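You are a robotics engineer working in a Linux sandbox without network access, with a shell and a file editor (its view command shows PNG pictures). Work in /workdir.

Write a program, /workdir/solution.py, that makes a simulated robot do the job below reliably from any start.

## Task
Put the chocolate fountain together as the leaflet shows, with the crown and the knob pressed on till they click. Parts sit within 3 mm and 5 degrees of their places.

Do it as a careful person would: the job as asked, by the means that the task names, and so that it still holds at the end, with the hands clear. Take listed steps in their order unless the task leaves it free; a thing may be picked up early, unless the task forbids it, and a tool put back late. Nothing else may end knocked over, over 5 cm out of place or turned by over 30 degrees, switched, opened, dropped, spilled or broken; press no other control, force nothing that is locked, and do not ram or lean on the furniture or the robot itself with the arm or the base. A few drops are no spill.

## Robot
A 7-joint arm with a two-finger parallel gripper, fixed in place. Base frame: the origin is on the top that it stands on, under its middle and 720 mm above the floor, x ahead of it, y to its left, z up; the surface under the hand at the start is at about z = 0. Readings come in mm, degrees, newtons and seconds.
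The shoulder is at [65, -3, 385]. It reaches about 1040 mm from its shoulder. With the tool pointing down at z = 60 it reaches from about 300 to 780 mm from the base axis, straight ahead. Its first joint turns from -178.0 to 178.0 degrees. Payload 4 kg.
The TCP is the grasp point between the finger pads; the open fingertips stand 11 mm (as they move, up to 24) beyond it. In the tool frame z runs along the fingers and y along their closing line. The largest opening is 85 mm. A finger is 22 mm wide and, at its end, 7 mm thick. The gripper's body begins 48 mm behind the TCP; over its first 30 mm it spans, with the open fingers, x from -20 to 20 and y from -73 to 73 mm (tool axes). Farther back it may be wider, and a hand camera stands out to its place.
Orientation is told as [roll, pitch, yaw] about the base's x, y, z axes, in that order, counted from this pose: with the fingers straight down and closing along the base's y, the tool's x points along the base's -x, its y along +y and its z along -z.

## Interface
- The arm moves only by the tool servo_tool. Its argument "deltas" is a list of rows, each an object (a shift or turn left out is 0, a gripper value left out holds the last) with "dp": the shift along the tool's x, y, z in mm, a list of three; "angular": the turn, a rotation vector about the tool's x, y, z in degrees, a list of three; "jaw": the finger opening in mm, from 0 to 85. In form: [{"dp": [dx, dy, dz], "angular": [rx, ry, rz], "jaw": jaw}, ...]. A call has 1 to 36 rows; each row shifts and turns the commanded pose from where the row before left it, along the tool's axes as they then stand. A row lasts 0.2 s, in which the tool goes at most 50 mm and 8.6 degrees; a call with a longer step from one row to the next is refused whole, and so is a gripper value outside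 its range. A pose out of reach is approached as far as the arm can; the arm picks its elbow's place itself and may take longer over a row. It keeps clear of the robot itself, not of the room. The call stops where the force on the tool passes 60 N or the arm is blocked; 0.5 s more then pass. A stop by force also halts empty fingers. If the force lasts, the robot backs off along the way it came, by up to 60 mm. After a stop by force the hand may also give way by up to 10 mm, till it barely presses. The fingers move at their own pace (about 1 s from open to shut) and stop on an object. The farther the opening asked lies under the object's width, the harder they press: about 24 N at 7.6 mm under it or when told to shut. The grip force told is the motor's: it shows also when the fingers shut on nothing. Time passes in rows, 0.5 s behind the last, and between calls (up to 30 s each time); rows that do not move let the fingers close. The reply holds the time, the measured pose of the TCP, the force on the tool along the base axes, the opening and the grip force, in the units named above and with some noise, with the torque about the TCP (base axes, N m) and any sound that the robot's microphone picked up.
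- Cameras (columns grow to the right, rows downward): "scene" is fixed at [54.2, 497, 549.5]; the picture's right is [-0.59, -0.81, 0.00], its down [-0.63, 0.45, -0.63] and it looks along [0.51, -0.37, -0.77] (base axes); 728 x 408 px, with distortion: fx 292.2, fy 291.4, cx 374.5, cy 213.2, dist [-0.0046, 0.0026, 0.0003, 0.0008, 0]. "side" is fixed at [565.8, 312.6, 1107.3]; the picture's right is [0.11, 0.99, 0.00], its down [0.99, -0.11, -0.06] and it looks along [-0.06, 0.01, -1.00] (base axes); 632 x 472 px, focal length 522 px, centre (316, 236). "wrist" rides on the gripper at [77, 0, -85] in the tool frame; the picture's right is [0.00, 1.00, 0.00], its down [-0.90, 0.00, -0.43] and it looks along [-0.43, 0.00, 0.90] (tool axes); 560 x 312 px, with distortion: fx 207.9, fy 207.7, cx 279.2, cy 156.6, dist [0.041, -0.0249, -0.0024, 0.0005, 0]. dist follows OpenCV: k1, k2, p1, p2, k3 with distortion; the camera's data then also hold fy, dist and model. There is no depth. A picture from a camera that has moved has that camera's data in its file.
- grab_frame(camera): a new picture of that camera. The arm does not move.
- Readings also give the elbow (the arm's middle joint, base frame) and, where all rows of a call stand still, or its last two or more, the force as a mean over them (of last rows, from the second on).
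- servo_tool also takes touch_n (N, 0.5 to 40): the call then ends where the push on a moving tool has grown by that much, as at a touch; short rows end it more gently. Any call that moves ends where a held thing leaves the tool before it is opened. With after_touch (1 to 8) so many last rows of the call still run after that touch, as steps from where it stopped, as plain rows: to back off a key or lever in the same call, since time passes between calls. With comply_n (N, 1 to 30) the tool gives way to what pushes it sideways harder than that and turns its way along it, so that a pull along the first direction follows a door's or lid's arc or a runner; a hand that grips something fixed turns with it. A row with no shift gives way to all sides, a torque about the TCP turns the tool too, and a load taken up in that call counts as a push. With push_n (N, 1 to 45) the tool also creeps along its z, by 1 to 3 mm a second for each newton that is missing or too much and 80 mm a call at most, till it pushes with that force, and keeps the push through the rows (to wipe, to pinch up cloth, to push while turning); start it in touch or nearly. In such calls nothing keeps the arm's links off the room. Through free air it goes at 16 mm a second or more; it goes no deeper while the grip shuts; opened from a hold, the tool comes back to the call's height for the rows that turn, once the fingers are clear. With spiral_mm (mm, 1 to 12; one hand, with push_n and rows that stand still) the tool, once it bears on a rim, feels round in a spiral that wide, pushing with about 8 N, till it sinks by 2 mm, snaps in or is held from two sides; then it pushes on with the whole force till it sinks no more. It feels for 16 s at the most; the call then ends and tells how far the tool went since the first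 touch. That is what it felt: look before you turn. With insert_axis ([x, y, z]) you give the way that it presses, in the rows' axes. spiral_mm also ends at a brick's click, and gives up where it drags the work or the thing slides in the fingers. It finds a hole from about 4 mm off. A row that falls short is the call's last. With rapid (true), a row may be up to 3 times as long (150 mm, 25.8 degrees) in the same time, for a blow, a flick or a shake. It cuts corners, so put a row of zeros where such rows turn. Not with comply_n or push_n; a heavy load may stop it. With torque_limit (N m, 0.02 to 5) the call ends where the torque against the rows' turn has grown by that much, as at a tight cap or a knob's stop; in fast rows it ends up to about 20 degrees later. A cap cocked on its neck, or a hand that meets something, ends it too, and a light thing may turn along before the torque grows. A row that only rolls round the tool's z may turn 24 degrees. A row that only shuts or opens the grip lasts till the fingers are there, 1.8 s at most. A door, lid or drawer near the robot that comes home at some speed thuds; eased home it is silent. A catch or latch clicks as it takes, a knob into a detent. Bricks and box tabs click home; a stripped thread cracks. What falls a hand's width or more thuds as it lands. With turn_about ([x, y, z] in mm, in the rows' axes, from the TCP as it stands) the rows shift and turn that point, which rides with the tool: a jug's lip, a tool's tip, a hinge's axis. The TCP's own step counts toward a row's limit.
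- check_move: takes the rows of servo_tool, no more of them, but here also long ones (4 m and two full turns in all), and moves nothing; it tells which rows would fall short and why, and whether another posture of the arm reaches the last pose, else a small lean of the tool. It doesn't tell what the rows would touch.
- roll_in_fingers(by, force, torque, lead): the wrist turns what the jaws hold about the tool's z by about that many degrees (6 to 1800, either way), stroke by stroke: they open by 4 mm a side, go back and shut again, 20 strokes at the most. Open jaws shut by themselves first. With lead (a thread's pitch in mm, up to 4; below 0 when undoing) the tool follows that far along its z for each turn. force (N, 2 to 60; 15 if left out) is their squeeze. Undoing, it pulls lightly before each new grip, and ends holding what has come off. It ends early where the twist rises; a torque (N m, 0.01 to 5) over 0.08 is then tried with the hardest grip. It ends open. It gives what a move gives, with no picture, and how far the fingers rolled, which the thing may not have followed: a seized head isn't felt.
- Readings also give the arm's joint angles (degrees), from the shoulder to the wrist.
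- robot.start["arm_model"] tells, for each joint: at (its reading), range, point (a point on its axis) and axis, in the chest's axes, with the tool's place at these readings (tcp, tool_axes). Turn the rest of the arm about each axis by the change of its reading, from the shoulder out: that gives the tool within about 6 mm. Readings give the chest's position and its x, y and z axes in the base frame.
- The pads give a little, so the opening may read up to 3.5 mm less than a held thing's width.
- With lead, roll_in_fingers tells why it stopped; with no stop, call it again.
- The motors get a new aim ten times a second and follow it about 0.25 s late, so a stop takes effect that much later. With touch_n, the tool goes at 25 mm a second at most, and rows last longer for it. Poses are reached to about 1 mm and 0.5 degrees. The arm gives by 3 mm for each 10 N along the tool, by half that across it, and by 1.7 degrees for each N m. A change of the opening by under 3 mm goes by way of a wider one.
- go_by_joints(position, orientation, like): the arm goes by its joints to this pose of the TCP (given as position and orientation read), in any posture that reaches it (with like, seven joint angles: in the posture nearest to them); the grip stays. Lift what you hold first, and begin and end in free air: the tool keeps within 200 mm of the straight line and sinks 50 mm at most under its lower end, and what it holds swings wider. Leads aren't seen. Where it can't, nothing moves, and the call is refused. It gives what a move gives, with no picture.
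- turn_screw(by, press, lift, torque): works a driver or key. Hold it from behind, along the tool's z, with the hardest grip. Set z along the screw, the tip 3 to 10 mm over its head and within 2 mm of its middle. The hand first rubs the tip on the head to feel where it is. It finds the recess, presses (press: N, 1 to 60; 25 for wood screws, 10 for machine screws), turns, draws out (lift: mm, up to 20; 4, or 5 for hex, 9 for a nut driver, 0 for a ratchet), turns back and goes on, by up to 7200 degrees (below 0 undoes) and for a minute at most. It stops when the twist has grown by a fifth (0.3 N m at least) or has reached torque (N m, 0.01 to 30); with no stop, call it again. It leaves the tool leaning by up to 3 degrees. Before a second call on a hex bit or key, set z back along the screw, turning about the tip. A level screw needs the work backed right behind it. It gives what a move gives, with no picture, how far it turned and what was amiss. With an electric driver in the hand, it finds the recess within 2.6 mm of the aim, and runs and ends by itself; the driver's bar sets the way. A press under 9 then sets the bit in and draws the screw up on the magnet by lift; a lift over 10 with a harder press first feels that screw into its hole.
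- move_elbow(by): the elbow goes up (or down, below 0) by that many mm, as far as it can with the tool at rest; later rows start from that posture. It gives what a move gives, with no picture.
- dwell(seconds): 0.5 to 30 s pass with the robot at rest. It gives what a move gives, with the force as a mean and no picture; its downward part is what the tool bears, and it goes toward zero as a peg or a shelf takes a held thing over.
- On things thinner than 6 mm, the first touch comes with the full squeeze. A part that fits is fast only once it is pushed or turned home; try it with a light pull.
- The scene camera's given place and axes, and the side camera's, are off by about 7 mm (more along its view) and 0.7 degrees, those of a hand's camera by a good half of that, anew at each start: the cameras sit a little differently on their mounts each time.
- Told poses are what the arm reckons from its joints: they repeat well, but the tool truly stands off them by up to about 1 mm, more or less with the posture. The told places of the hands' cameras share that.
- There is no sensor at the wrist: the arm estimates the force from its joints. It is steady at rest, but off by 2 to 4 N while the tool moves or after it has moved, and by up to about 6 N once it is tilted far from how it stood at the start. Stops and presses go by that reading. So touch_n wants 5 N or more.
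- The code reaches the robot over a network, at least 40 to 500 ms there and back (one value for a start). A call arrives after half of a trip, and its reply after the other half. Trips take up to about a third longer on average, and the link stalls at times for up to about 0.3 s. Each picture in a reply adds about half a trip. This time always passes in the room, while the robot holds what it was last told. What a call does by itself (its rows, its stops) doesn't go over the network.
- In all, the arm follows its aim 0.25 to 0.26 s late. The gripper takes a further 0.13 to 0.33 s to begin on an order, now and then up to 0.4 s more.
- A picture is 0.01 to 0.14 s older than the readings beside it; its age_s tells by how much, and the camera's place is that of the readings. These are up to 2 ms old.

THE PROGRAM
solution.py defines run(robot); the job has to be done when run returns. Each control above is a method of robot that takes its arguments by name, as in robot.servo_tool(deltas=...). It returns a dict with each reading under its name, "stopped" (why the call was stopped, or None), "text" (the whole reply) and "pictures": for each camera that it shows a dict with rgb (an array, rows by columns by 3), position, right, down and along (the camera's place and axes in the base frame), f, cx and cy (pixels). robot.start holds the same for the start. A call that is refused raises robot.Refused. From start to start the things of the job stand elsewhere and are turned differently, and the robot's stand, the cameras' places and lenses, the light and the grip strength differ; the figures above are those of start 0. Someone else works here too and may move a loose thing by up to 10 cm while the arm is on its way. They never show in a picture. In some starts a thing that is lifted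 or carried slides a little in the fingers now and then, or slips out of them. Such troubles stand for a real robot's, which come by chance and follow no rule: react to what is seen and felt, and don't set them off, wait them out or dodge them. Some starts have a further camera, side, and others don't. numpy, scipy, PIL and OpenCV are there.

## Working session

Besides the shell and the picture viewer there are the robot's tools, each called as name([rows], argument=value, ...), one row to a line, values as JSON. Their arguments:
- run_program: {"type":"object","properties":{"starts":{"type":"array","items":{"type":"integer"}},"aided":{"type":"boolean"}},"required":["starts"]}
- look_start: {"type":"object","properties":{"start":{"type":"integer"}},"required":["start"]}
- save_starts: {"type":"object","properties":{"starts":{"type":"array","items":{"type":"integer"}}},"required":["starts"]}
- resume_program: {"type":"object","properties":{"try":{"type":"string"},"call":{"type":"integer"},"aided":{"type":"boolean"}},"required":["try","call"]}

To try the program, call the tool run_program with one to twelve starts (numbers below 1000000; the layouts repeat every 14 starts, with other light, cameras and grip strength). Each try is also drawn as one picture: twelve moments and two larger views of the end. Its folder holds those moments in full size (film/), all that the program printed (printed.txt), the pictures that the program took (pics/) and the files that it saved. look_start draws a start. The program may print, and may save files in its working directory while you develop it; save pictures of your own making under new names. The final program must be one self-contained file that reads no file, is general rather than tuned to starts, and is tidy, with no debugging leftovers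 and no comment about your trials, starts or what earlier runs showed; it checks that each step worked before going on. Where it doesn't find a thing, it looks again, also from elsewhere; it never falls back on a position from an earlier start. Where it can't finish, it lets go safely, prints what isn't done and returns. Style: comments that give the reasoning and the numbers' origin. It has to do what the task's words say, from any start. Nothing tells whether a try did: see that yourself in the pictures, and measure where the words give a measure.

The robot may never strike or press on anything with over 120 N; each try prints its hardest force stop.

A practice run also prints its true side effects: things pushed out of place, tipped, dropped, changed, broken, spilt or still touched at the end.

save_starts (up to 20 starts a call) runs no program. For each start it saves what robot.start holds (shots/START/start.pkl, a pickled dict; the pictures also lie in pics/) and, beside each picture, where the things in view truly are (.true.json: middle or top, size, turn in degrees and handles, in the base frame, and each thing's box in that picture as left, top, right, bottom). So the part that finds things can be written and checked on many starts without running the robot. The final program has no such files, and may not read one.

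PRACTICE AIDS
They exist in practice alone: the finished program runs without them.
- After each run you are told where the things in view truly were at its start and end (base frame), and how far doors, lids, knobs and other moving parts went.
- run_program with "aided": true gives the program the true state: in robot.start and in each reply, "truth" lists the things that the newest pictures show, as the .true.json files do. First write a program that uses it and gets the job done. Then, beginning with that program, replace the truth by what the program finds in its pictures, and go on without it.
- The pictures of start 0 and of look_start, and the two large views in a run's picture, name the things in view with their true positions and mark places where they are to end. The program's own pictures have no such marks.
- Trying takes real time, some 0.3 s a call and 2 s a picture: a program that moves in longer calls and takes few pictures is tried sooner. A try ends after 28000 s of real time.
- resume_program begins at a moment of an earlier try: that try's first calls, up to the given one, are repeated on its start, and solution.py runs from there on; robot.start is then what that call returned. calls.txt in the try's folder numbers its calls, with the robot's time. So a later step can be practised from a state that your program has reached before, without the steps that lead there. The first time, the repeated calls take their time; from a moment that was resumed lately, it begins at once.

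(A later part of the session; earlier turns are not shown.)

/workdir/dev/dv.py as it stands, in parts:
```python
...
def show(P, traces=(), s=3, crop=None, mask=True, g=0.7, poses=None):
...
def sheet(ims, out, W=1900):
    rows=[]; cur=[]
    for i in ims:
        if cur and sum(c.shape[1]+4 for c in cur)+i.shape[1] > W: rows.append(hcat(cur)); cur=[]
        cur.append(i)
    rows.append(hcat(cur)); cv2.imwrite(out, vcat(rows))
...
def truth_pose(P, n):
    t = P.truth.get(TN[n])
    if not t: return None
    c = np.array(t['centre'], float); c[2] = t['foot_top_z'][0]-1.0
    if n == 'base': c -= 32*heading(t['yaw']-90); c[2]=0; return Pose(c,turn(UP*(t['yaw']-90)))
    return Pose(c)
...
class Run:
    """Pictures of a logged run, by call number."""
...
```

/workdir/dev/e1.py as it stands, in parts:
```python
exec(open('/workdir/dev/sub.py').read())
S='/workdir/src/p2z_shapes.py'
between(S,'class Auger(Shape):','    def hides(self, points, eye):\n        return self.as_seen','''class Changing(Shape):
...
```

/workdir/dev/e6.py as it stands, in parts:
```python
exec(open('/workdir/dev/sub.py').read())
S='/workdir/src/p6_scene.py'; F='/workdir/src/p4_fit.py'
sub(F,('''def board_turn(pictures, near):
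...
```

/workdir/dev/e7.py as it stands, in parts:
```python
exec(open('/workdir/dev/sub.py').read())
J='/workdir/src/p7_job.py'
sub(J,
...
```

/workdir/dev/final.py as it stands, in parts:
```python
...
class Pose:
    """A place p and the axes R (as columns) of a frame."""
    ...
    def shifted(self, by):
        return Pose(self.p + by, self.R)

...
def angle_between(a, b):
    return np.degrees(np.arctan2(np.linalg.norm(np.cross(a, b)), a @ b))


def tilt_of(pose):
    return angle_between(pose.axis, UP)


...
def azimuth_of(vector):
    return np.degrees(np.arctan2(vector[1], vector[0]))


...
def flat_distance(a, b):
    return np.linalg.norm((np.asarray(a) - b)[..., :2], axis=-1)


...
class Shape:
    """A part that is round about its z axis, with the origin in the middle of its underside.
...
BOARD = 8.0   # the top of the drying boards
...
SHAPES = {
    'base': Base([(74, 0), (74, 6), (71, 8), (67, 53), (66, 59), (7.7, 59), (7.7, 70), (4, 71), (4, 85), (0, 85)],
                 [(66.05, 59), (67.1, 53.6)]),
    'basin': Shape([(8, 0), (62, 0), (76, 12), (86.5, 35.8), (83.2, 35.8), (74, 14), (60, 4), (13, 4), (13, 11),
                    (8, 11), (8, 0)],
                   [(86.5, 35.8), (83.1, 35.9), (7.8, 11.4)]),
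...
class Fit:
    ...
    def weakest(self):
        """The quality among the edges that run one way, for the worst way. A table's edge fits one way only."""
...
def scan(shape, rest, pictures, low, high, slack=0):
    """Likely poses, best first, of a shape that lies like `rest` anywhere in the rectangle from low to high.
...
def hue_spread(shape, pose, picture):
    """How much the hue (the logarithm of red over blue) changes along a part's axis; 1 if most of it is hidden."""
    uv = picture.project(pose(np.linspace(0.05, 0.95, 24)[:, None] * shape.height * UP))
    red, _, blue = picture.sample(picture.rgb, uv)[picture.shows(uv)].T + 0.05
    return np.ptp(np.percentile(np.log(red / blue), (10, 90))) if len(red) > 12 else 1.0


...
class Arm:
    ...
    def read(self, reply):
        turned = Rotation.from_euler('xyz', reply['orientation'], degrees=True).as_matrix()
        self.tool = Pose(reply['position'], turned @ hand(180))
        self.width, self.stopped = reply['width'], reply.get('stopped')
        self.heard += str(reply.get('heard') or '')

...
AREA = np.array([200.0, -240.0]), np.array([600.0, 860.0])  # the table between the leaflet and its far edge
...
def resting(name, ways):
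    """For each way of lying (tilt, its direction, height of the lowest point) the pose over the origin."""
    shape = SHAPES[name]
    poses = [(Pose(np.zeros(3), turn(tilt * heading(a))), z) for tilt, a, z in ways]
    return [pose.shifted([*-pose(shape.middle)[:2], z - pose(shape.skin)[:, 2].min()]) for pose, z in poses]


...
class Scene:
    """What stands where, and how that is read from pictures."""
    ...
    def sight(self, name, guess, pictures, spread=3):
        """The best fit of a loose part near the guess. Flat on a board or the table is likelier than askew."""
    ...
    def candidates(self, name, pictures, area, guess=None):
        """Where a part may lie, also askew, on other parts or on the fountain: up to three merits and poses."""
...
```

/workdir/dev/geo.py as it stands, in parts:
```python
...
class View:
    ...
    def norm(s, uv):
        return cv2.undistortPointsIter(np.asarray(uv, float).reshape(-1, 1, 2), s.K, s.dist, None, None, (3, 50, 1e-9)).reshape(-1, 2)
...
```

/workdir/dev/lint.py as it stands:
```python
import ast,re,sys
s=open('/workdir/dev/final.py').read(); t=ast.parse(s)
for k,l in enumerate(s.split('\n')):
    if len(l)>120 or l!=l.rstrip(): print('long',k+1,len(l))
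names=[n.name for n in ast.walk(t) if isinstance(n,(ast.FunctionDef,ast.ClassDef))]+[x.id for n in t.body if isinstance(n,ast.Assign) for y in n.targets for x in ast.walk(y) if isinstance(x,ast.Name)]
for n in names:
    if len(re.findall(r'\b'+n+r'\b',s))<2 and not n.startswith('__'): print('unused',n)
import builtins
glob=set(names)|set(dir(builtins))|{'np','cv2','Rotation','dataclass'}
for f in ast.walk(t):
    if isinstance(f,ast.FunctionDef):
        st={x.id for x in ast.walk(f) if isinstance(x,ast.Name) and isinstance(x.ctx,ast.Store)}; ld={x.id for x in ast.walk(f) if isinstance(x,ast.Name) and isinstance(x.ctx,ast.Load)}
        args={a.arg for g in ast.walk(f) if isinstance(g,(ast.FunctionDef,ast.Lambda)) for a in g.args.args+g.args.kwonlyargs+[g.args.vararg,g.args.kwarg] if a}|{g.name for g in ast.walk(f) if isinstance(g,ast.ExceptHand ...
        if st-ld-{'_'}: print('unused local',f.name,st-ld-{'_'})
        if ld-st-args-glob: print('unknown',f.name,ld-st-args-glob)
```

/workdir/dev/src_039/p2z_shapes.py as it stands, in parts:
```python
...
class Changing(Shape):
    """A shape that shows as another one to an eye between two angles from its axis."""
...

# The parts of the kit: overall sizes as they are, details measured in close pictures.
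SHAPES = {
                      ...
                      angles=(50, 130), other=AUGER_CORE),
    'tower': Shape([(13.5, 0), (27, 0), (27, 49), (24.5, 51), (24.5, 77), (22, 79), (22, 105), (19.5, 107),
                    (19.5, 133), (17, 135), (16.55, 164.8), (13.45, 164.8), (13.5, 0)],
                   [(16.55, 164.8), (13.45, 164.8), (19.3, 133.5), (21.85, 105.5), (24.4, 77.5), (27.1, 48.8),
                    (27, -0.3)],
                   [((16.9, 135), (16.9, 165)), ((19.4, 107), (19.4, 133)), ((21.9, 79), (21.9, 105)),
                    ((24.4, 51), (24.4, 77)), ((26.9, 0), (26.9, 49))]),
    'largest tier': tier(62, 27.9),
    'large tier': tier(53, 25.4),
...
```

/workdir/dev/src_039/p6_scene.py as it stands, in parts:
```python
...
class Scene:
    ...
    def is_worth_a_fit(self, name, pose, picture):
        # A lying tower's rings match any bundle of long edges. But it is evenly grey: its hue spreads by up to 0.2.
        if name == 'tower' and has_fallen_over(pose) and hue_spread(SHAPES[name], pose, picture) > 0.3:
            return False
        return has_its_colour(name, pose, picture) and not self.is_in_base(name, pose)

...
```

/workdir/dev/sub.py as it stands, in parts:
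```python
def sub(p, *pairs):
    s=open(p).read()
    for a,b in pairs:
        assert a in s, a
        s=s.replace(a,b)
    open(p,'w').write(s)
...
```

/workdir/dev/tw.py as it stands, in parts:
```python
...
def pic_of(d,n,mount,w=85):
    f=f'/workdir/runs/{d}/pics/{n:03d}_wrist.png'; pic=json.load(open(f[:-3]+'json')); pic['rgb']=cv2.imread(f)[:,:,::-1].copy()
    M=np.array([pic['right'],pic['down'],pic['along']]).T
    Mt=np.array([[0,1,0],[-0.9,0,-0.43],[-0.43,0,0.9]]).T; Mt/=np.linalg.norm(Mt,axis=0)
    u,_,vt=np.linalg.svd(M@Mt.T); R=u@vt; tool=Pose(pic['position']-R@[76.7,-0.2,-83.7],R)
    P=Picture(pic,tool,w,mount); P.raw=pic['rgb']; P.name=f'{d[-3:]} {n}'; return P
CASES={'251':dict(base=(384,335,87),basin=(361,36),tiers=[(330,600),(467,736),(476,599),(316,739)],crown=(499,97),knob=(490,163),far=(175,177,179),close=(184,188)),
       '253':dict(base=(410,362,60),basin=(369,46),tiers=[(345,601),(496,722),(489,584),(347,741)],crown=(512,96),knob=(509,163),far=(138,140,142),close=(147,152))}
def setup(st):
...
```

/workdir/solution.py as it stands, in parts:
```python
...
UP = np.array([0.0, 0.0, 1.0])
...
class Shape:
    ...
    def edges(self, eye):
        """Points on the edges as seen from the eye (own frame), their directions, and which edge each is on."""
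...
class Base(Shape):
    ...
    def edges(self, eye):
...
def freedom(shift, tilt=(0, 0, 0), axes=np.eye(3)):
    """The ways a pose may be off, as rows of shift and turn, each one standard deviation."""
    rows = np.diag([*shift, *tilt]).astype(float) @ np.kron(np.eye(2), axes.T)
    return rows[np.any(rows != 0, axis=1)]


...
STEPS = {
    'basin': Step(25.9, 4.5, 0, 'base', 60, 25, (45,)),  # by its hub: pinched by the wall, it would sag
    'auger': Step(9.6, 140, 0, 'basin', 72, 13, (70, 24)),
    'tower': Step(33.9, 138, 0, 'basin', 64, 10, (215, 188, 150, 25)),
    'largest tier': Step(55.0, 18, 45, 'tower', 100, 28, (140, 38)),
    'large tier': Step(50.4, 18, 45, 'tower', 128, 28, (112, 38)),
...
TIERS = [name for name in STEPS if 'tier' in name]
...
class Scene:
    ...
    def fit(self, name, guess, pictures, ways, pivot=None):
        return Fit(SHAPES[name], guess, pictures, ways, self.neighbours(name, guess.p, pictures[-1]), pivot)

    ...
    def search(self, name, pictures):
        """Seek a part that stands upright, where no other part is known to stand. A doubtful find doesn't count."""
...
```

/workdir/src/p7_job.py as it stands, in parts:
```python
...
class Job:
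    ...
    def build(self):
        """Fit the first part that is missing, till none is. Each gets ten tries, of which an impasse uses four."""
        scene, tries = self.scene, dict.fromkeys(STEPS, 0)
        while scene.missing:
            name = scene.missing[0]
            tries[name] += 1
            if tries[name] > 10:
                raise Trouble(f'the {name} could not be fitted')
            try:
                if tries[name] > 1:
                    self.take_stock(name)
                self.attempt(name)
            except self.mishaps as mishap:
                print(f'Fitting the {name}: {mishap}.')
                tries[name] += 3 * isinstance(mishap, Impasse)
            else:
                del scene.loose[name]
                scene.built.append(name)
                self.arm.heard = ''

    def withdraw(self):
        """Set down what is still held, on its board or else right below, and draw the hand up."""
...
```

View /workdir/v/a.png

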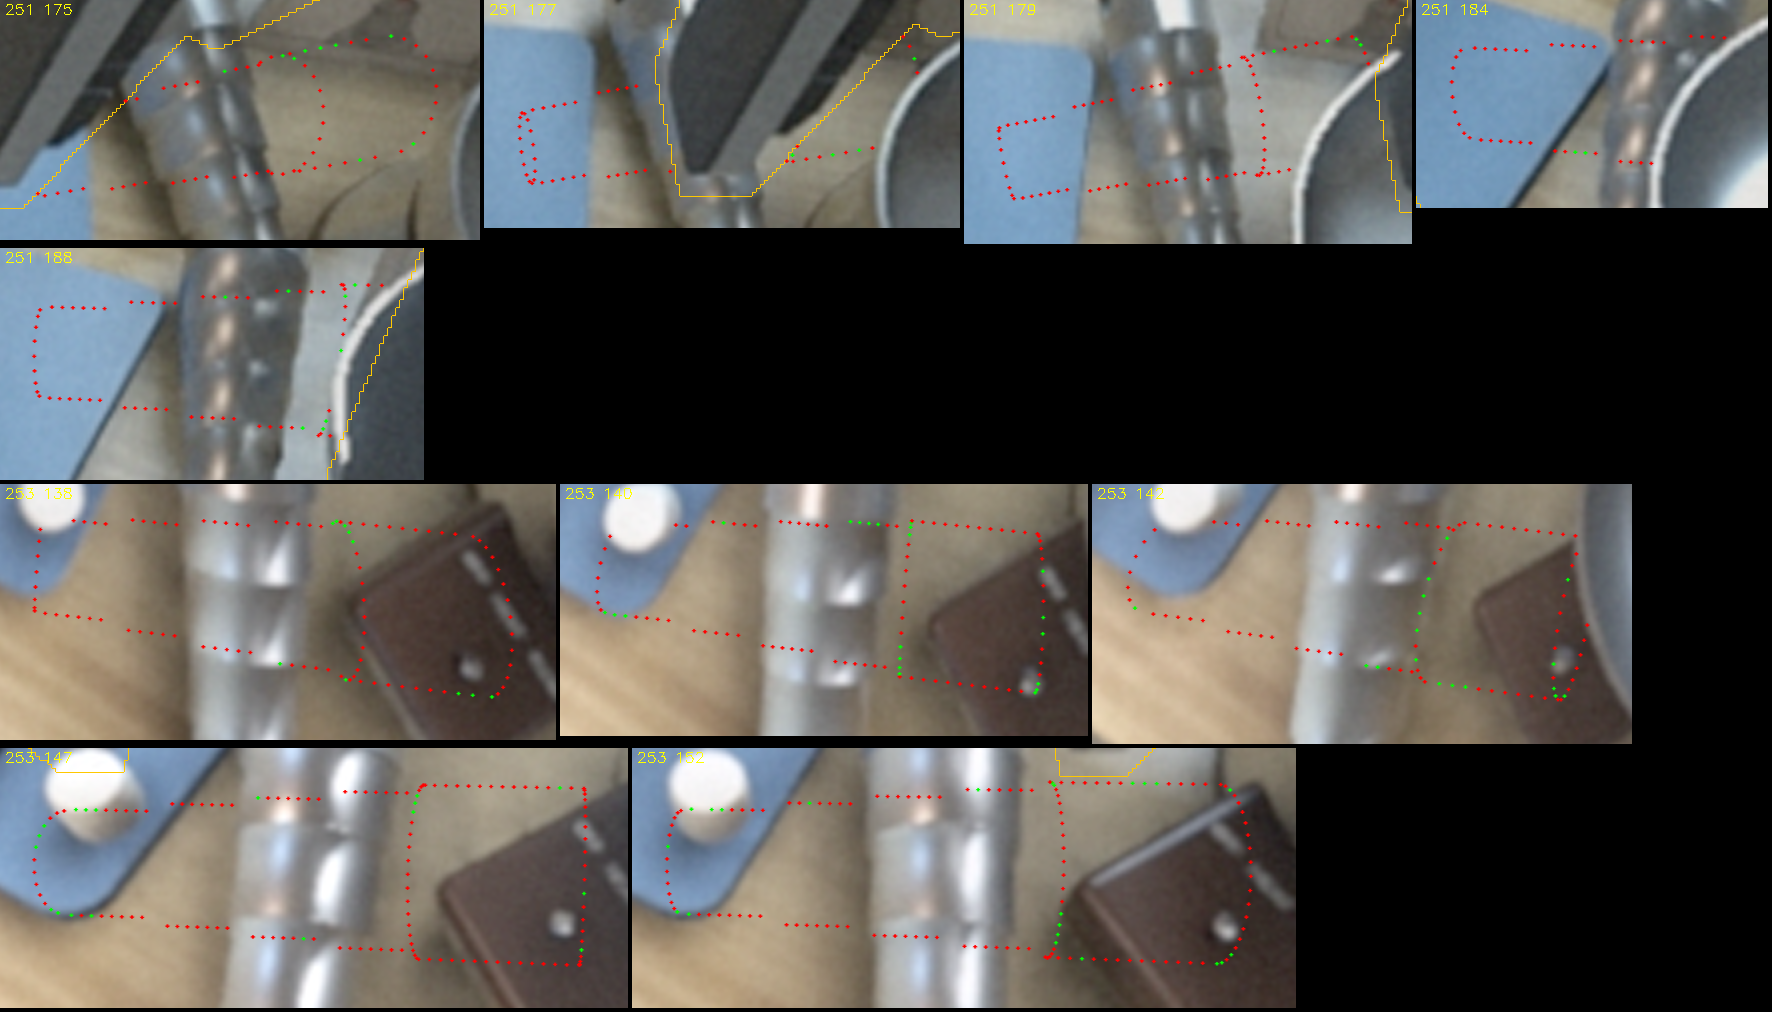

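```bash
cd /workdir && cat > dev/tw3.py <<'EOF'
exec(open('/workdir/dev/tw.py').read())
T=SHAPES['tower']; sec=[(13.5, 0), (27, 0), (27, 49), (24.5, 51), (24.5, 77), (22, 79), (22, 105), (19.5, 107),(19.5, 133), (17, 135), (16.55, 164.8), (13.45, 164.8), (13.5, 0)]
sides=[((17, 135), (17, 165)), ((19.5, 107), (19.5, 133)), ((22, 79), (22, 105)),((24.5, 51), (24.5, 77)), ((27, 0), (27, 49))]
V={'old':T,'all':Shape(sec,T.rings,sides),'2x':Shape(sec,T.rings,2*sides),'ends':Shape(sec,[(16.55,164.8),(27.1,48.8),(27,-0.3)],sides),'ends2':Shape(sec,[(16.55,164.8),(27.1,48.8),(27,-0.3)],2*sides)}
def scene_of(m):
    s=Scene(); s.base=Pose(*m['base']); s.built=list(m['built']); s.loose={n:Pose(*p) for n,p in m['loose'].items()}; return s
ims=[]
for st in sys.argv[1].split(','):
    if st in CASES:
        d,c,s,mount=setup(st); mid={'251':(298,204,27),'253':(497,243,24)}[st]; pics=[pic_of(d,n,mount) for n in c['far']+c['close']]
    else:
        R=Run(st); L=[(m['n'],t['centre'],m['tool'][0][2]) for m in R.meta for t in m['truth'] if t['name']=='fountain tower' and 60<t['tilt']<120 and not m['held']]
        mid=L[0][1]; L=[l for l in L if np.linalg.norm(np.array(l[1])-mid)<2]
        ns=[l[0] for l in L if l[2]>260][:3]+[l[0] for l in L if l[2]<200][:4]; pics=[R[n] for n in ns]; s=scene_of(pics[0].m)
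    mid=np.array(mid,float); sh=V['all']; SHAPES['tower']=sh
    F=sorted([(sc,p) for rest in resting('tower',[(94,a,3) for a in range(0,360,4)]) for sc,p in scan(sh,rest,pics,mid[:2]-20,mid[:2]+20,slack=1) if flat_distance(p(sh.middle),mid)<7],key=lambda x:-x[0])
    true=max([s.sight('tower',p.shifted(mid-p(sh.middle)),pics) for _,p in F[:3]],key=lambda f:f.quality).pose
    print(st,mid.round(),(true(sh.middle)-mid).round(1),round(azimuth_of(true.axis)),round(tilt_of(true)),'angles',[round(angle_between(P.camera.p-mid,true.axis)) for P in pics],'hue',[round(float(hue_spread(sh,true,P)),2) for P in pics])
    for k,sh in V.items():
        SHAPES['tower']=sh; fs=[s.sight('tower',true,[P]) for P in pics]
        print('   %6s'%k,' '.join('%.2f/%.2f'%(f.quality,f.weakest() if f.traces else 0) for f in fs),flush=True)
        if k=='ends2': ims+=[show(P,f.traces,s=3,crop='auto') for P,f in list(zip(pics,fs))[2:5] if f.traces]
sheet(ims,f'/workdir/v/t{sys.argv[1][:3]}.png')
EOF
export OMP_NUM_THREADS=1 OPENBLAS_NUM_THREADS=1; time (python3 dev/tw3.py 251,013_start29,013_start30,030_start114 > /tmp/a251 2>&1 & python3 dev/tw3.py 253,018_start60,042_start319 > /tmp/a253 2>&1; wait); cat /tmp/a251 /tmp/a253; python3 -c "
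import cv2,numpy as np
a,b=cv2.imread('v/t251.png'),cv2.imread('v/t253.png');w=max(a.shape[1],b.shape[1]);cv2.imwrite('v/a.png',np.vstack([np.pad(i,((0,0),(0,w-i.shape[1]),(0,0))) for i in (a,b)]))"
```

```text
251 [298. 204.  27.] [-4.5 -2.5 -4.3] 23 95 angles [75, 71, 66, 45, 44] hue [0.27, 1.0, 0.27, 0.13, 0.15]
      old 0.36/0.22 0.41/0.22 0.39/0.23 0.41/0.29 0.43/0.33
      all 0.48/0.29 0.48/0.26 0.46/0.27 0.45/0.30 0.49/0.35
       2x 0.56/0.33 0.55/0.32 0.52/0.30 0.47/0.31 0.52/0.35
     ends 0.63/0.26 0.58/0.30 0.57/0.35 0.49/0.33 0.56/0.42
    ends2 0.70/0.30 0.64/0.38 0.61/0.40 0.53/0.36 0.60/0.43
013_start29 [442. 202.  30.] [-0.7 -0.2 -2.1] -71 88 angles [122, 128, 111, 51] hue [1.0, 0.09, 0.09, 0.21]
      old 0.59/0.09 0.38/0.29 0.40/0.26 0.61/0.52
      all 0.58/0.13 0.42/0.28 0.45/0.27 0.57/0.52
       2x 0.60/0.08 0.46/0.28 0.50/0.30 0.55/0.50
     ends 0.61/0.07 0.53/0.41 0.51/0.36 0.57/0.49
    ends2 0.61/0.14 0.55/0.46 0.53/0.39 0.55/0.50
013_start30 [448. -23.  33.] [-0.5 -0.4 -1.8] -119 95 angles [124, 128, 112, 133] hue [0.24, 0.14, 0.12, 1.0]
      old 0.45/0.35 0.44/0.35 0.38/0.31 0.79/0.31
      all 0.56/0.39 0.50/0.35 0.52/0.33 0.73/0.31
       2x 0.62/0.39 0.54/0.35 0.59/0.35 0.72/0.32
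     ends 0.60/0.44 0.59/0.44 0.60/0.41 0.76/0.31
    ends2 0.66/0.44 0.61/0.44 0.66/0.44 0.72/0.31
030_start114 [354. 254.  24.] [-0.7  1.3 -1.4] 176 95 angles [114, 118, 111, 116, 130, 114, 129] hue [0.17, 0.17, 0.15, 0.13, 0.12, 0.09, 0.12]
      old 0.48/0.43 0.39/0.26 0.41/0.30 0.00/0.00 0.57/0.39 0.00/0.00 0.55/0.44
      all 0.55/0.42 0.44/0.28 0.43/0.31 0.00/0.00 0.59/0.39 0.33/0.11 0.58/0.47
       2x 0.59/0.41 0.46/0.29 0.45/0.31 0.00/0.00 0.60/0.39 0.27/0.13 0.59/0.47
     ends 0.58/0.45 0.48/0.33 0.46/0.30 0.00/0.00 0.59/0.39 0.33/0.11 0.59/0.48
    ends2 0.62/0.45 0.49/0.34 0.48/0.30 0.00/0.00 0.60/0.39 0.27/0.13 0.60/0.48
253 [497. 243.  24.] [ 0.4  0.2 -0.9] 26 95 angles [102, 103, 104, 71, 70] hue [0.23, 0.17, 0.08, 0.09, 0.1]
      old 0.39/0.26 0.36/0.27 0.33/0.24 0.41/0.31 0.35/0.27
      all 0.49/0.32 0.46/0.27 0.40/0.23 0.45/0.34 0.45/0.31
       2x 0.55/0.31 0.53/0.26 0.44/0.23 0.49/0.34 0.52/0.32
     ends 0.54/0.29 0.51/0.29 0.44/0.27 0.55/0.40 0.56/0.38
    ends2 0.59/0.31 0.56/0.29 0.49/0.28 0.58/0.39 0.62/0.37
018_start60 [348.  81.  33.] [-0.   1.1 -0.9] 133 95 angles [117, 102, 89, 95, 113, 104, 108] hue [0.31, 0.39, 1.0, 0.19, 0.25, 0.29, 0.25]
      old 0.42/0.30 0.41/0.32 0.43/0.32 0.51/0.43 0.51/0.42 0.55/0.44 0.55/0.50
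      all 0.52/0.35 0.51/0.35 0.53/0.32 0.63/0.43 0.59/0.43 0.55/0.45 0.52/0.49
       2x 0.58/0.38 0.57/0.36 0.60/0.34 0.69/0.42 0.65/0.43 0.57/0.44 0.52/0.48
     ends 0.61/0.39 0.59/0.43 0.67/0.49 0.74/0.56 0.65/0.48 0.61/0.56 0.56/0.52
    ends2 0.64/0.43 0.64/0.44 0.68/0.49 0.78/0.56 0.70/0.49 0.61/0.56 0.54/0.52
042_start319 [420. 147.  32.] [ 1.2 -0.2 -1.2] 111 95 angles [66, 115, 97, 87, 106, 87, 106] hue [0.26, 0.11, 0.23, 0.37, 0.19, 0.33, 0.21]
      old 0.45/0.35 0.49/0.41 0.45/0.38 0.46/0.38 0.55/0.46 0.45/0.37 0.56/0.47
      all 0.49/0.37 0.54/0.42 0.59/0.38 0.54/0.38 0.65/0.45 0.52/0.36 0.66/0.47
       2x 0.52/0.36 0.58/0.42 0.65/0.38 0.59/0.39 0.71/0.46 0.57/0.36 0.71/0.46
     ends 0.57/0.43 0.55/0.37 0.65/0.42 0.63/0.47 0.69/0.47 0.62/0.45 0.70/0.48
    ends2 0.57/0.46 0.60/0.37 0.70/0.42 0.66/0.47 0.74/0.47 0.64/0.45 0.75/0.48
real	0m11.262s
user	0m20.310s
sys	0m0.279s
```

View /workdir/v/a.png

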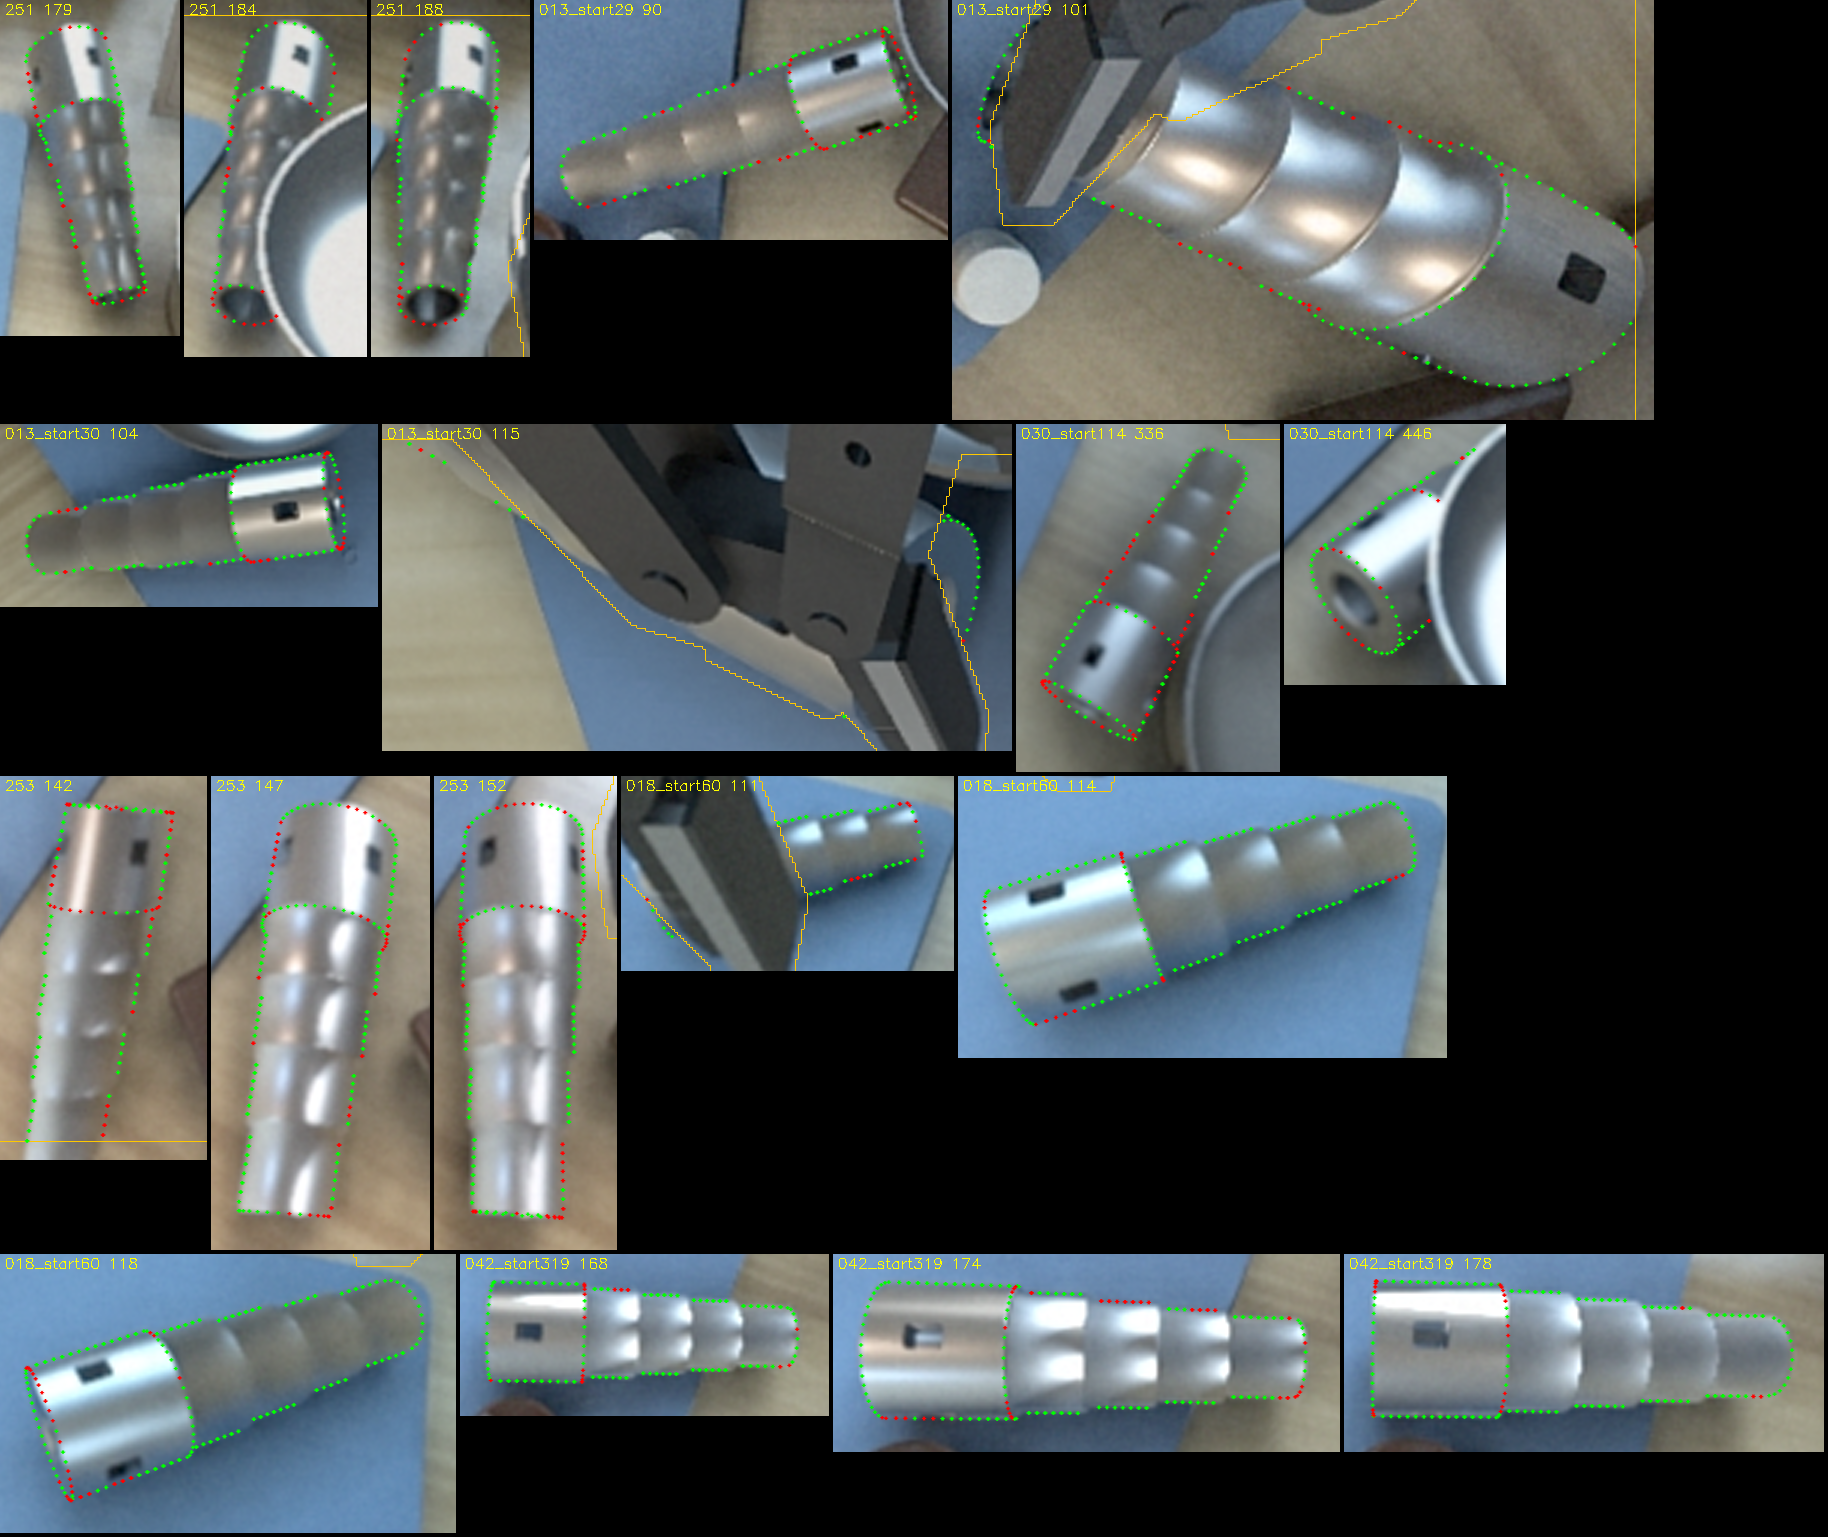

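```bash
cd /workdir && rm -rf dev/src_043 && cp -r src dev/src_043 && cp solution.py dev/solution_043.py && cat > /tmp/ed.py <<'EOF'
exec(open('/workdir/dev/sub.py').read())
sub('/workdir/src/p2z_shapes.py',
("""    'tower': Shape([(13.5, 0), (27, 0), (27, 49), (24.5, 51), (24.5, 77), (22, 79), (22, 105), (19.5, 107),
                    (19.5, 133), (17, 135), (16.55, 164.8), (13.45, 164.8), (13.5, 0)],
                   [(16.55, 164.8), (13.45, 164.8), (19.3, 133.5), (21.85, 105.5), (24.4, 77.5), (27.1, 48.8),
                    (27, -0.3)],
                   [((16.9, 135), (16.9, 165)), ((19.4, 107), (19.4, 133)), ((21.9, 79), (21.9, 105)),
                    ((24.4, 51), (24.4, 77)), ((26.9, 0), (26.9, 49))]),
""",
"""    'tower': Changing(TOWER_CUT,
                      [(16.55, 164.8), (13.45, 164.8), (19.3, 133.5), (21.85, 105.5), (24.4, 77.5), (27.1, 48.8),
                       (27, -0.3)],
                      [((16.9, 135), (16.9, 165))],
                      angles=(40, 140), other=TOWER_SIDE),
"""),
("""# The parts of the kit: overall""",
"""# From an end, the tower's steps show as rings. From the side these are faint, and its stepped silhouette tells more.
TOWER_CUT = [(13.5, 0), (27, 0), (27, 49), (24.5, 51), (24.5, 77), (22, 79), (22, 105), (19.5, 107), (19.5, 133),
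             (17, 135), (16.55, 164.8), (13.45, 164.8), (13.5, 0)]
TOWER_SIDE = Shape(TOWER_CUT, [(16.55, 164.8), (27.1, 48.8), (27, -0.3)],
                   [((17, 135), (17, 165)), ((19.5, 107), (19.5, 133)), ((22, 79), (22, 105)),
                    ((24.5, 51), (24.5, 77)), ((27, 0), (27, 49))])

# The parts of the kit: overall"""))
sub('/workdir/src/p7_job.py',
('''        """Fit the first part that is missing, till none is. Each gets ten tries, of which an impasse uses four."""
        scene, tries = self.scene, dict.fromkeys(STEPS, 0)
''','''        """Fit the first part that is missing, till none is. Each gets 15 tries, but only three impasses in a row."""
        scene, tries, impasses = self.scene, dict.fromkeys(STEPS, 0), 0
'''),
("if tries[name] > 10:","if tries[name] > 15 or impasses == 3:"),
("tries[name] += 3 * isinstance(mishap, Impasse)","impasses = impasses + 1 if isinstance(mishap, Impasse) else 0"),
("""                self.arm.heard = ''

    def withdraw""","""                self.arm.heard, impasses = '', 0

    def withdraw"""))
EOF
python3 /tmp/ed.py && cat > dev/tw4.py <<'EOF'
exec(open('/workdir/dev/tw.py').read())
NEW=SHAPES['tower']; OLD=Shape(TOWER_CUT,NEW.rings,[((16.9, 135), (16.9, 165)), ((19.4, 107), (19.4, 133)), ((21.9, 79), (21.9, 105)),((24.4, 51), (24.4, 77)), ((26.9, 0), (26.9, 49))])
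def scene_of(m):
    s=Scene(); s.base=m['base'] and Pose(*m['base']); s.built=list(m['built']); s.loose={n:Pose(*p) for n,p in m['loose'].items()}; s.held=m['held']; s.in_hand=m['in_hand'] and Pose(*m['in_hand']); return s
rows=[]
for d in sys.argv[1:]:
    R=Run(d); ns=list(R.by)
    for n in ns[:48]:
        m=R.by[n]; t=[x for x in m['truth'] if x['name']=='fountain tower']
        if not t or t[0]['tilt']>2: continue
        P=R[n]; tp=truth_pose(P,'tower'); ang=angle_between(P.camera.p-tp(NEW.middle),UP); s=scene_of(m)
        state='held' if m['held']=='tower' else 'built' if 'tower' in m['built'] else 'loose'
        if state=='built' and flat_distance(P.tool.p,tp.p)>120: continue
        r=[]
        for sh in (OLD,NEW):
            SHAPES['tower']=sh; f=s.fit('tower',tp,[P],freedom((2,2,0.5))); r+=[f.quality,flat_distance(f.pose.p,tp.p),f.share]
        if r[2]>0.4: rows.append((state,ang>40,*r,ang))
    S=[R[n] for n in ns[:5]]; out=[]
    for sh in (OLD,NEW):
        SHAPES['tower']=sh; s=scene_of(R.by[ns[5]]); s.loose={k:v for k,v in s.loose.items() if k in ('basin',*TIERS)}
        ok=s.search('tower',S); tp=[p for p in (truth_pose(P,'tower') for P in S) if p][0]
        out.append((ok,ok and round(float(flat_distance(s.loose['tower'].p,tp.p)),1)))
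    print(d,'survey',out,flush=True)
for k in sorted({r[:2] for r in rows}):
    a=np.array([r[2:] for r in rows if r[:2]==k]); print(k,len(a),'old q',np.percentile(a[:,0],(0,10,50)).round(2),'err',np.percentile(a[:,1],(50,90,100)).round(1),'| new q',np.percentile(a[:,3],(0,10,50)).round(2),'err',np.percentile(a[:,4],(50,90,100)).round(1),'maxdiff',abs(a[:,0]-a[:,3]).max().round(3),'ang',a[:,6].min().round(),a[:,6].max().round())
EOF
export OMP_NUM_THREADS=1 OPENBLAS_NUM_THREADS=1; L=($(ls runs/*/meta.pkl | cut -d/ -f2 | tail -22)); time (python3 dev/tw4.py ${L[@]:0:11} > /tmp/a251 2>&1 & python3 dev/tw4.py ${L[@]:11:11} > /tmp/a253 2>&1; wait); cat /tmp/a251 /tmp/a253
```

```text
036_start304 survey [(True, 0.6), (True, 0.6)]
036_start305 survey [(True, 0.7), (True, 0.6)]
036_start306 survey [(True, 0.6), (True, 0.5)]
036_start307 survey [(True, 0.2), (True, 0.2)]
037_start302 survey [(True, 0.1), (True, 0.0)]
037_start303 survey [(True, 1.2), (True, 1.2)]
037_start304 survey [(True, 0.2), (True, 0.3)]
037_start306 survey [(True, 0.6), (True, 0.6)]
038_start304 survey [(True, 0.1), (True, 0.1)]
038_start308 survey [(True, 1.1), (True, 1.1)]
038_start309 survey [(True, 1.5), (True, 1.6)]
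('held', np.False_) 2 old q [0.09 0.1  0.12] err [1.  1.2 1.2] | new q [0.09 0.1  0.12] err [0.8 0.9 0.9] maxdiff 0.006 ang 27.0 40.0
('held', np.True_) 7 old q [0.11 0.11 0.13] err [1.5 3.5 3.7] | new q [0.1  0.12 0.19] err [2.3 3.5 3.7] maxdiff 0.059 ang 40.0 59.0
('loose', np.False_) 80 old q [0.1  0.58 0.67] err [0.5 1.5 2. ] | new q [0.1  0.58 0.67] err [0.5 1.5 2. ] maxdiff 0.0 ang 5.0 40.0
('loose', np.True_) 24 old q [0.42 0.43 0.52] err [0.6 1.9 2.2] | new q [0.39 0.45 0.5 ] err [0.6 1.7 2.2] maxdiff 0.159 ang 43.0 66.0
038_start310 survey [(True, 0.4), (True, 0.4)]
038_start311 survey [(True, 0.7), (True, 0.7)]
038_start312 survey [(True, 0.3), (True, 0.4)]
041_start313 survey [(True, 0.2), (True, 0.2)]
041_start314 survey [(True, 0.7), (True, 0.7)]
041_start315 survey [(True, 1.2), (True, 1.2)]
041_start316 survey [(True, 0.9), (True, 0.9)]
042_start317 survey [(True, 0.7), (True, 0.7)]
042_start318 survey [(True, 0.4), (True, 0.4)]
042_start319 survey [(True, 0.2), (True, 0.3)]
042_start320 survey [(True, 1.8), (True, 1.8)]
('built', np.False_) 26 old q [0.4  0.43 0.56] err [1.1 1.5 2.1] | new q [0.4  0.43 0.56] err [1.1 1.5 2.1] maxdiff 0.0 ang 4.0 24.0
('held', np.False_) 15 old q [0.07 0.09 0.58] err [1.  1.6 2. ] | new q [0.07 0.09 0.58] err [1.  1.6 2. ] maxdiff 0.0 ang 21.0 30.0
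('loose', np.False_) 57 old q [0.05 0.51 0.63] err [0.6 1.8 2.1] | new q [0.05 0.51 0.63] err [0.6 1.8 2.1] maxdiff 0.0 ang 1.0 40.0
('loose', np.True_) 36 old q [0.4  0.42 0.51] err [1.  1.9 2.6] | new q [0.37 0.41 0.52] err [1.  1.8 2.3] maxdiff 0.19 ang 41.0 58.0
real	1m0.851s
user	1m57.654s
sys	0m0.551s
```

```bash
cd /workdir && cat > dev/tw5.py <<'EOF'
exec(open('/workdir/dev/tw.py').read())
def scene_of(m):
    s=Scene(); s.base=Pose(*m['base']); s.built=list(m['built']); s.loose={n:Pose(*p) for n,p in m['loose'].items()}; return s
sh=SHAPES['tower']; _hs=hue_spread; LIM=float(os.environ.get('LIM',0.3))
def hue_spread(*a): return _hs(*a)*0.3/LIM
for st in sys.argv[1].split(','):
    if st in CASES:
        d,c,s,mount=setup(st); mid={'251':(298,204,27),'253':(497,243,24)}[st]; far=[pic_of(d,n,mount) for n in c['far']]; close=[pic_of(d,n,mount) for n in c['close']]
        near=np.array({'251':(410,85.),'253':(390,195.)}[st])
    else:
        R=Run(st); L=[(m['n'],t['centre'],m['tool'][0][2]) for m in R.meta for t in m['truth'] if t['name']=='fountain tower' and 60<t['tilt']<120 and not m['held']]
        mid=L[0][1]; L=[l for l in L if np.linalg.norm(np.array(l[1])-mid)<2]
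        far=[R[l[0]] for l in L if l[2]>260][1 if '042' in st else 0:][:3]; close=[R[l[0]] for l in L if 150<l[2]<200][:2]; s=scene_of(far[0].m); near=np.array(mid[:2])+[50,-60]
    mid=np.array(mid,float); s.loose['tower']=Pose([*near,BOARD]); t0=time.time()
    def fmt(C): return [((p(sh.middle)-mid).round().astype(int).tolist(),round(azimuth_of(p.axis)),round(tilt_of(p)),round(float(m),2)) for m,p in C]
    C=s.candidates('tower',far,np.clip([near-220,near+220],*AREA),s.loose['tower']); print(st,'far',fmt(C),f'{time.time()-t0:.0f}s',flush=True); t0=time.time()
    if C and len(close)==2:
        g=C[0][1]; m=g(sh.middle)[:2]; print('    close',fmt(s.candidates('tower',close,(m-20,m+20),g)),f'{time.time()-t0:.0f}s',flush=True)
EOF
export OMP_NUM_THREADS=1 OPENBLAS_NUM_THREADS=1 LIM=0.4; time (python3 dev/tw5.py 251,013_start30,030_start114 > /tmp/a251 2>&1 & python3 dev/tw5.py 253,018_start60,042_start319 > /tmp/a253 2>&1; wait); cat /tmp/a251 /tmp/a253
```

```text
251 far [([-5, -2, -5], 23, 95, 0.59), ([-57, -97, -2], -80, 94, 0.26), ([-58, -4, 120], -100, 1, 0.24)] 71s
    close [([-4, -2, -4], 23, 96, 0.54)] 6s
013_start30 far [([0, 0, -2], -119, 95, 0.6), ([130, -58, -2], 87, 94, 0.26), ([130, 87, -7], -87, 92, 0.25)] 54s
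030_start114 far [([-1, 1, -2], 176, 95, 0.49), ([38, 104, 317], -93, 1, 0.27), ([83, 183, 89], -180, 69, 0.23)] 95s
    close [([-1, 1, -1], 176, 95, 0.59)] 4s
253 far [([1, 1, -1], 27, 93, 0.49), ([7, 120, 11], -117, 95, 0.33), ([-14, 131, 8], -120, 99, 0.28)] 90s
    close [([1, 0, -1], 26, 95, 0.54)] 10s
018_start60 far [([0, 1, 0], 133, 95, 0.6), ([140, -174, -10], 9, 94, 0.28)] 58s
    close [([0, 1, -1], 133, 96, 0.69)] 3s
042_start319 far [([1, 0, -1], 112, 95, 0.55), ([-7, -237, -9], 3, 95, 0.28), ([48, -236, -9], 4, 94, 0.26)] 76s
    close [([1, 0, -1], 111, 95, 0.64)] 5s
real	4m2.130s
user	7m52.328s
sys	0m0.831s
```

```bash
cd /workdir && cat > /tmp/ed.py <<'EOF'
exec(open('/workdir/dev/sub.py').read())
sub('/workdir/src/p6_scene.py',
("# A lying tower's rings match any bundle of long edges. But it is evenly grey: its hue spreads by up to 0.2.","# A lying tower's sides match any two long edges. But it is fairly evenly grey: its hue spreads by under 0.4."),
("hue_spread(SHAPES[name], pose, picture) > 0.3","hue_spread(SHAPES[name], pose, picture) > 0.4"))
EOF
python3 /tmp/ed.py && bash dev/build.sh final && python3 dev/lint.py | grep -v unknown; diff dev/solution_043.py solution.py; python3 -c "import solution; print('ok')"; awk 'length>120' solution.py
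```

```text
1657 dev/final.py
265a266,272
> # From an end, the tower's steps show as rings. From the side these are faint, and its stepped silhouette tells more.
> TOWER_CUT = [(13.5, 0), (27, 0), (27, 49), (24.5, 51), (24.5, 77), (22, 79), (22, 105), (19.5, 107), (19.5, 133),
>              (17, 135), (16.55, 164.8), (13.45, 164.8), (13.5, 0)]
> TOWER_SIDE = Shape(TOWER_CUT, [(16.55, 164.8), (27.1, 48.8), (27, -0.3)],
>                    [((17, 135), (17, 165)), ((19.5, 107), (19.5, 133)), ((22, 79), (22, 105)),
>                     ((24.5, 51), (24.5, 77)), ((27, 0), (27, 49))])
> 
277,282c284,288
<     'tower': Shape([(13.5, 0), (27, 0), (27, 49), (24.5, 51), (24.5, 77), (22, 79), (22, 105), (19.5, 107),
<                     (19.5, 133), (17, 135), (16.55, 164.8), (13.45, 164.8), (13.5, 0)],
<                    [(16.55, 164.8), (13.45, 164.8), (19.3, 133.5), (21.85, 105.5), (24.4, 77.5), (27.1, 48.8),
<                     (27, -0.3)],
<                    [((16.9, 135), (16.9, 165)), ((19.4, 107), (19.4, 133)), ((21.9, 79), (21.9, 105)),
<                     ((24.4, 51), (24.4, 77)), ((26.9, 0), (26.9, 49))]),
---
>     'tower': Changing(TOWER_CUT,
>                       [(16.55, 164.8), (13.45, 164.8), (19.3, 133.5), (21.85, 105.5), (24.4, 77.5), (27.1, 48.8),
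>                        (27, -0.3)],
>                       [((16.9, 135), (16.9, 165))],
>                       angles=(40, 140), other=TOWER_SIDE),
864,865c870,871
<         # A lying tower's rings match any bundle of long edges. But it is evenly grey: its hue spreads by up to 0.2.
<         if name == 'tower' and has_fallen_over(pose) and hue_spread(SHAPES[name], pose, picture) > 0.3:
---
>         # A lying tower's sides match any two long edges. But it is fairly evenly grey: its hue spreads by under 0.4.
>         if name == 'tower' and has_fallen_over(pose) and hue_spread(SHAPES[name], pose, picture) > 0.4:
1608,1609c1614,1615
<         """Fit the first part that is missing, till none is. Each gets ten tries, of which an impasse uses four."""
<         scene, tries = self.scene, dict.fromkeys(STEPS, 0)
---
>         """Fit the first part that is missing, till none is. Each gets 15 tries, but only three impasses in a row."""
>         scene, tries, impasses = self.scene, dict.fromkeys(STEPS, 0), 0
1613c1619
<             if tries[name] > 10:
---
>             if tries[name] > 15 or impasses == 3:
1621c1627
<                 tries[name] += 3 * isinstance(mishap, Impasse)
---
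>                 impasses = impasses + 1 if isinstance(mishap, Impasse) else 0
1625c1631
<                 self.arm.heard = ''
---
>                 self.arm.heard, impasses = '', 0
ok
```

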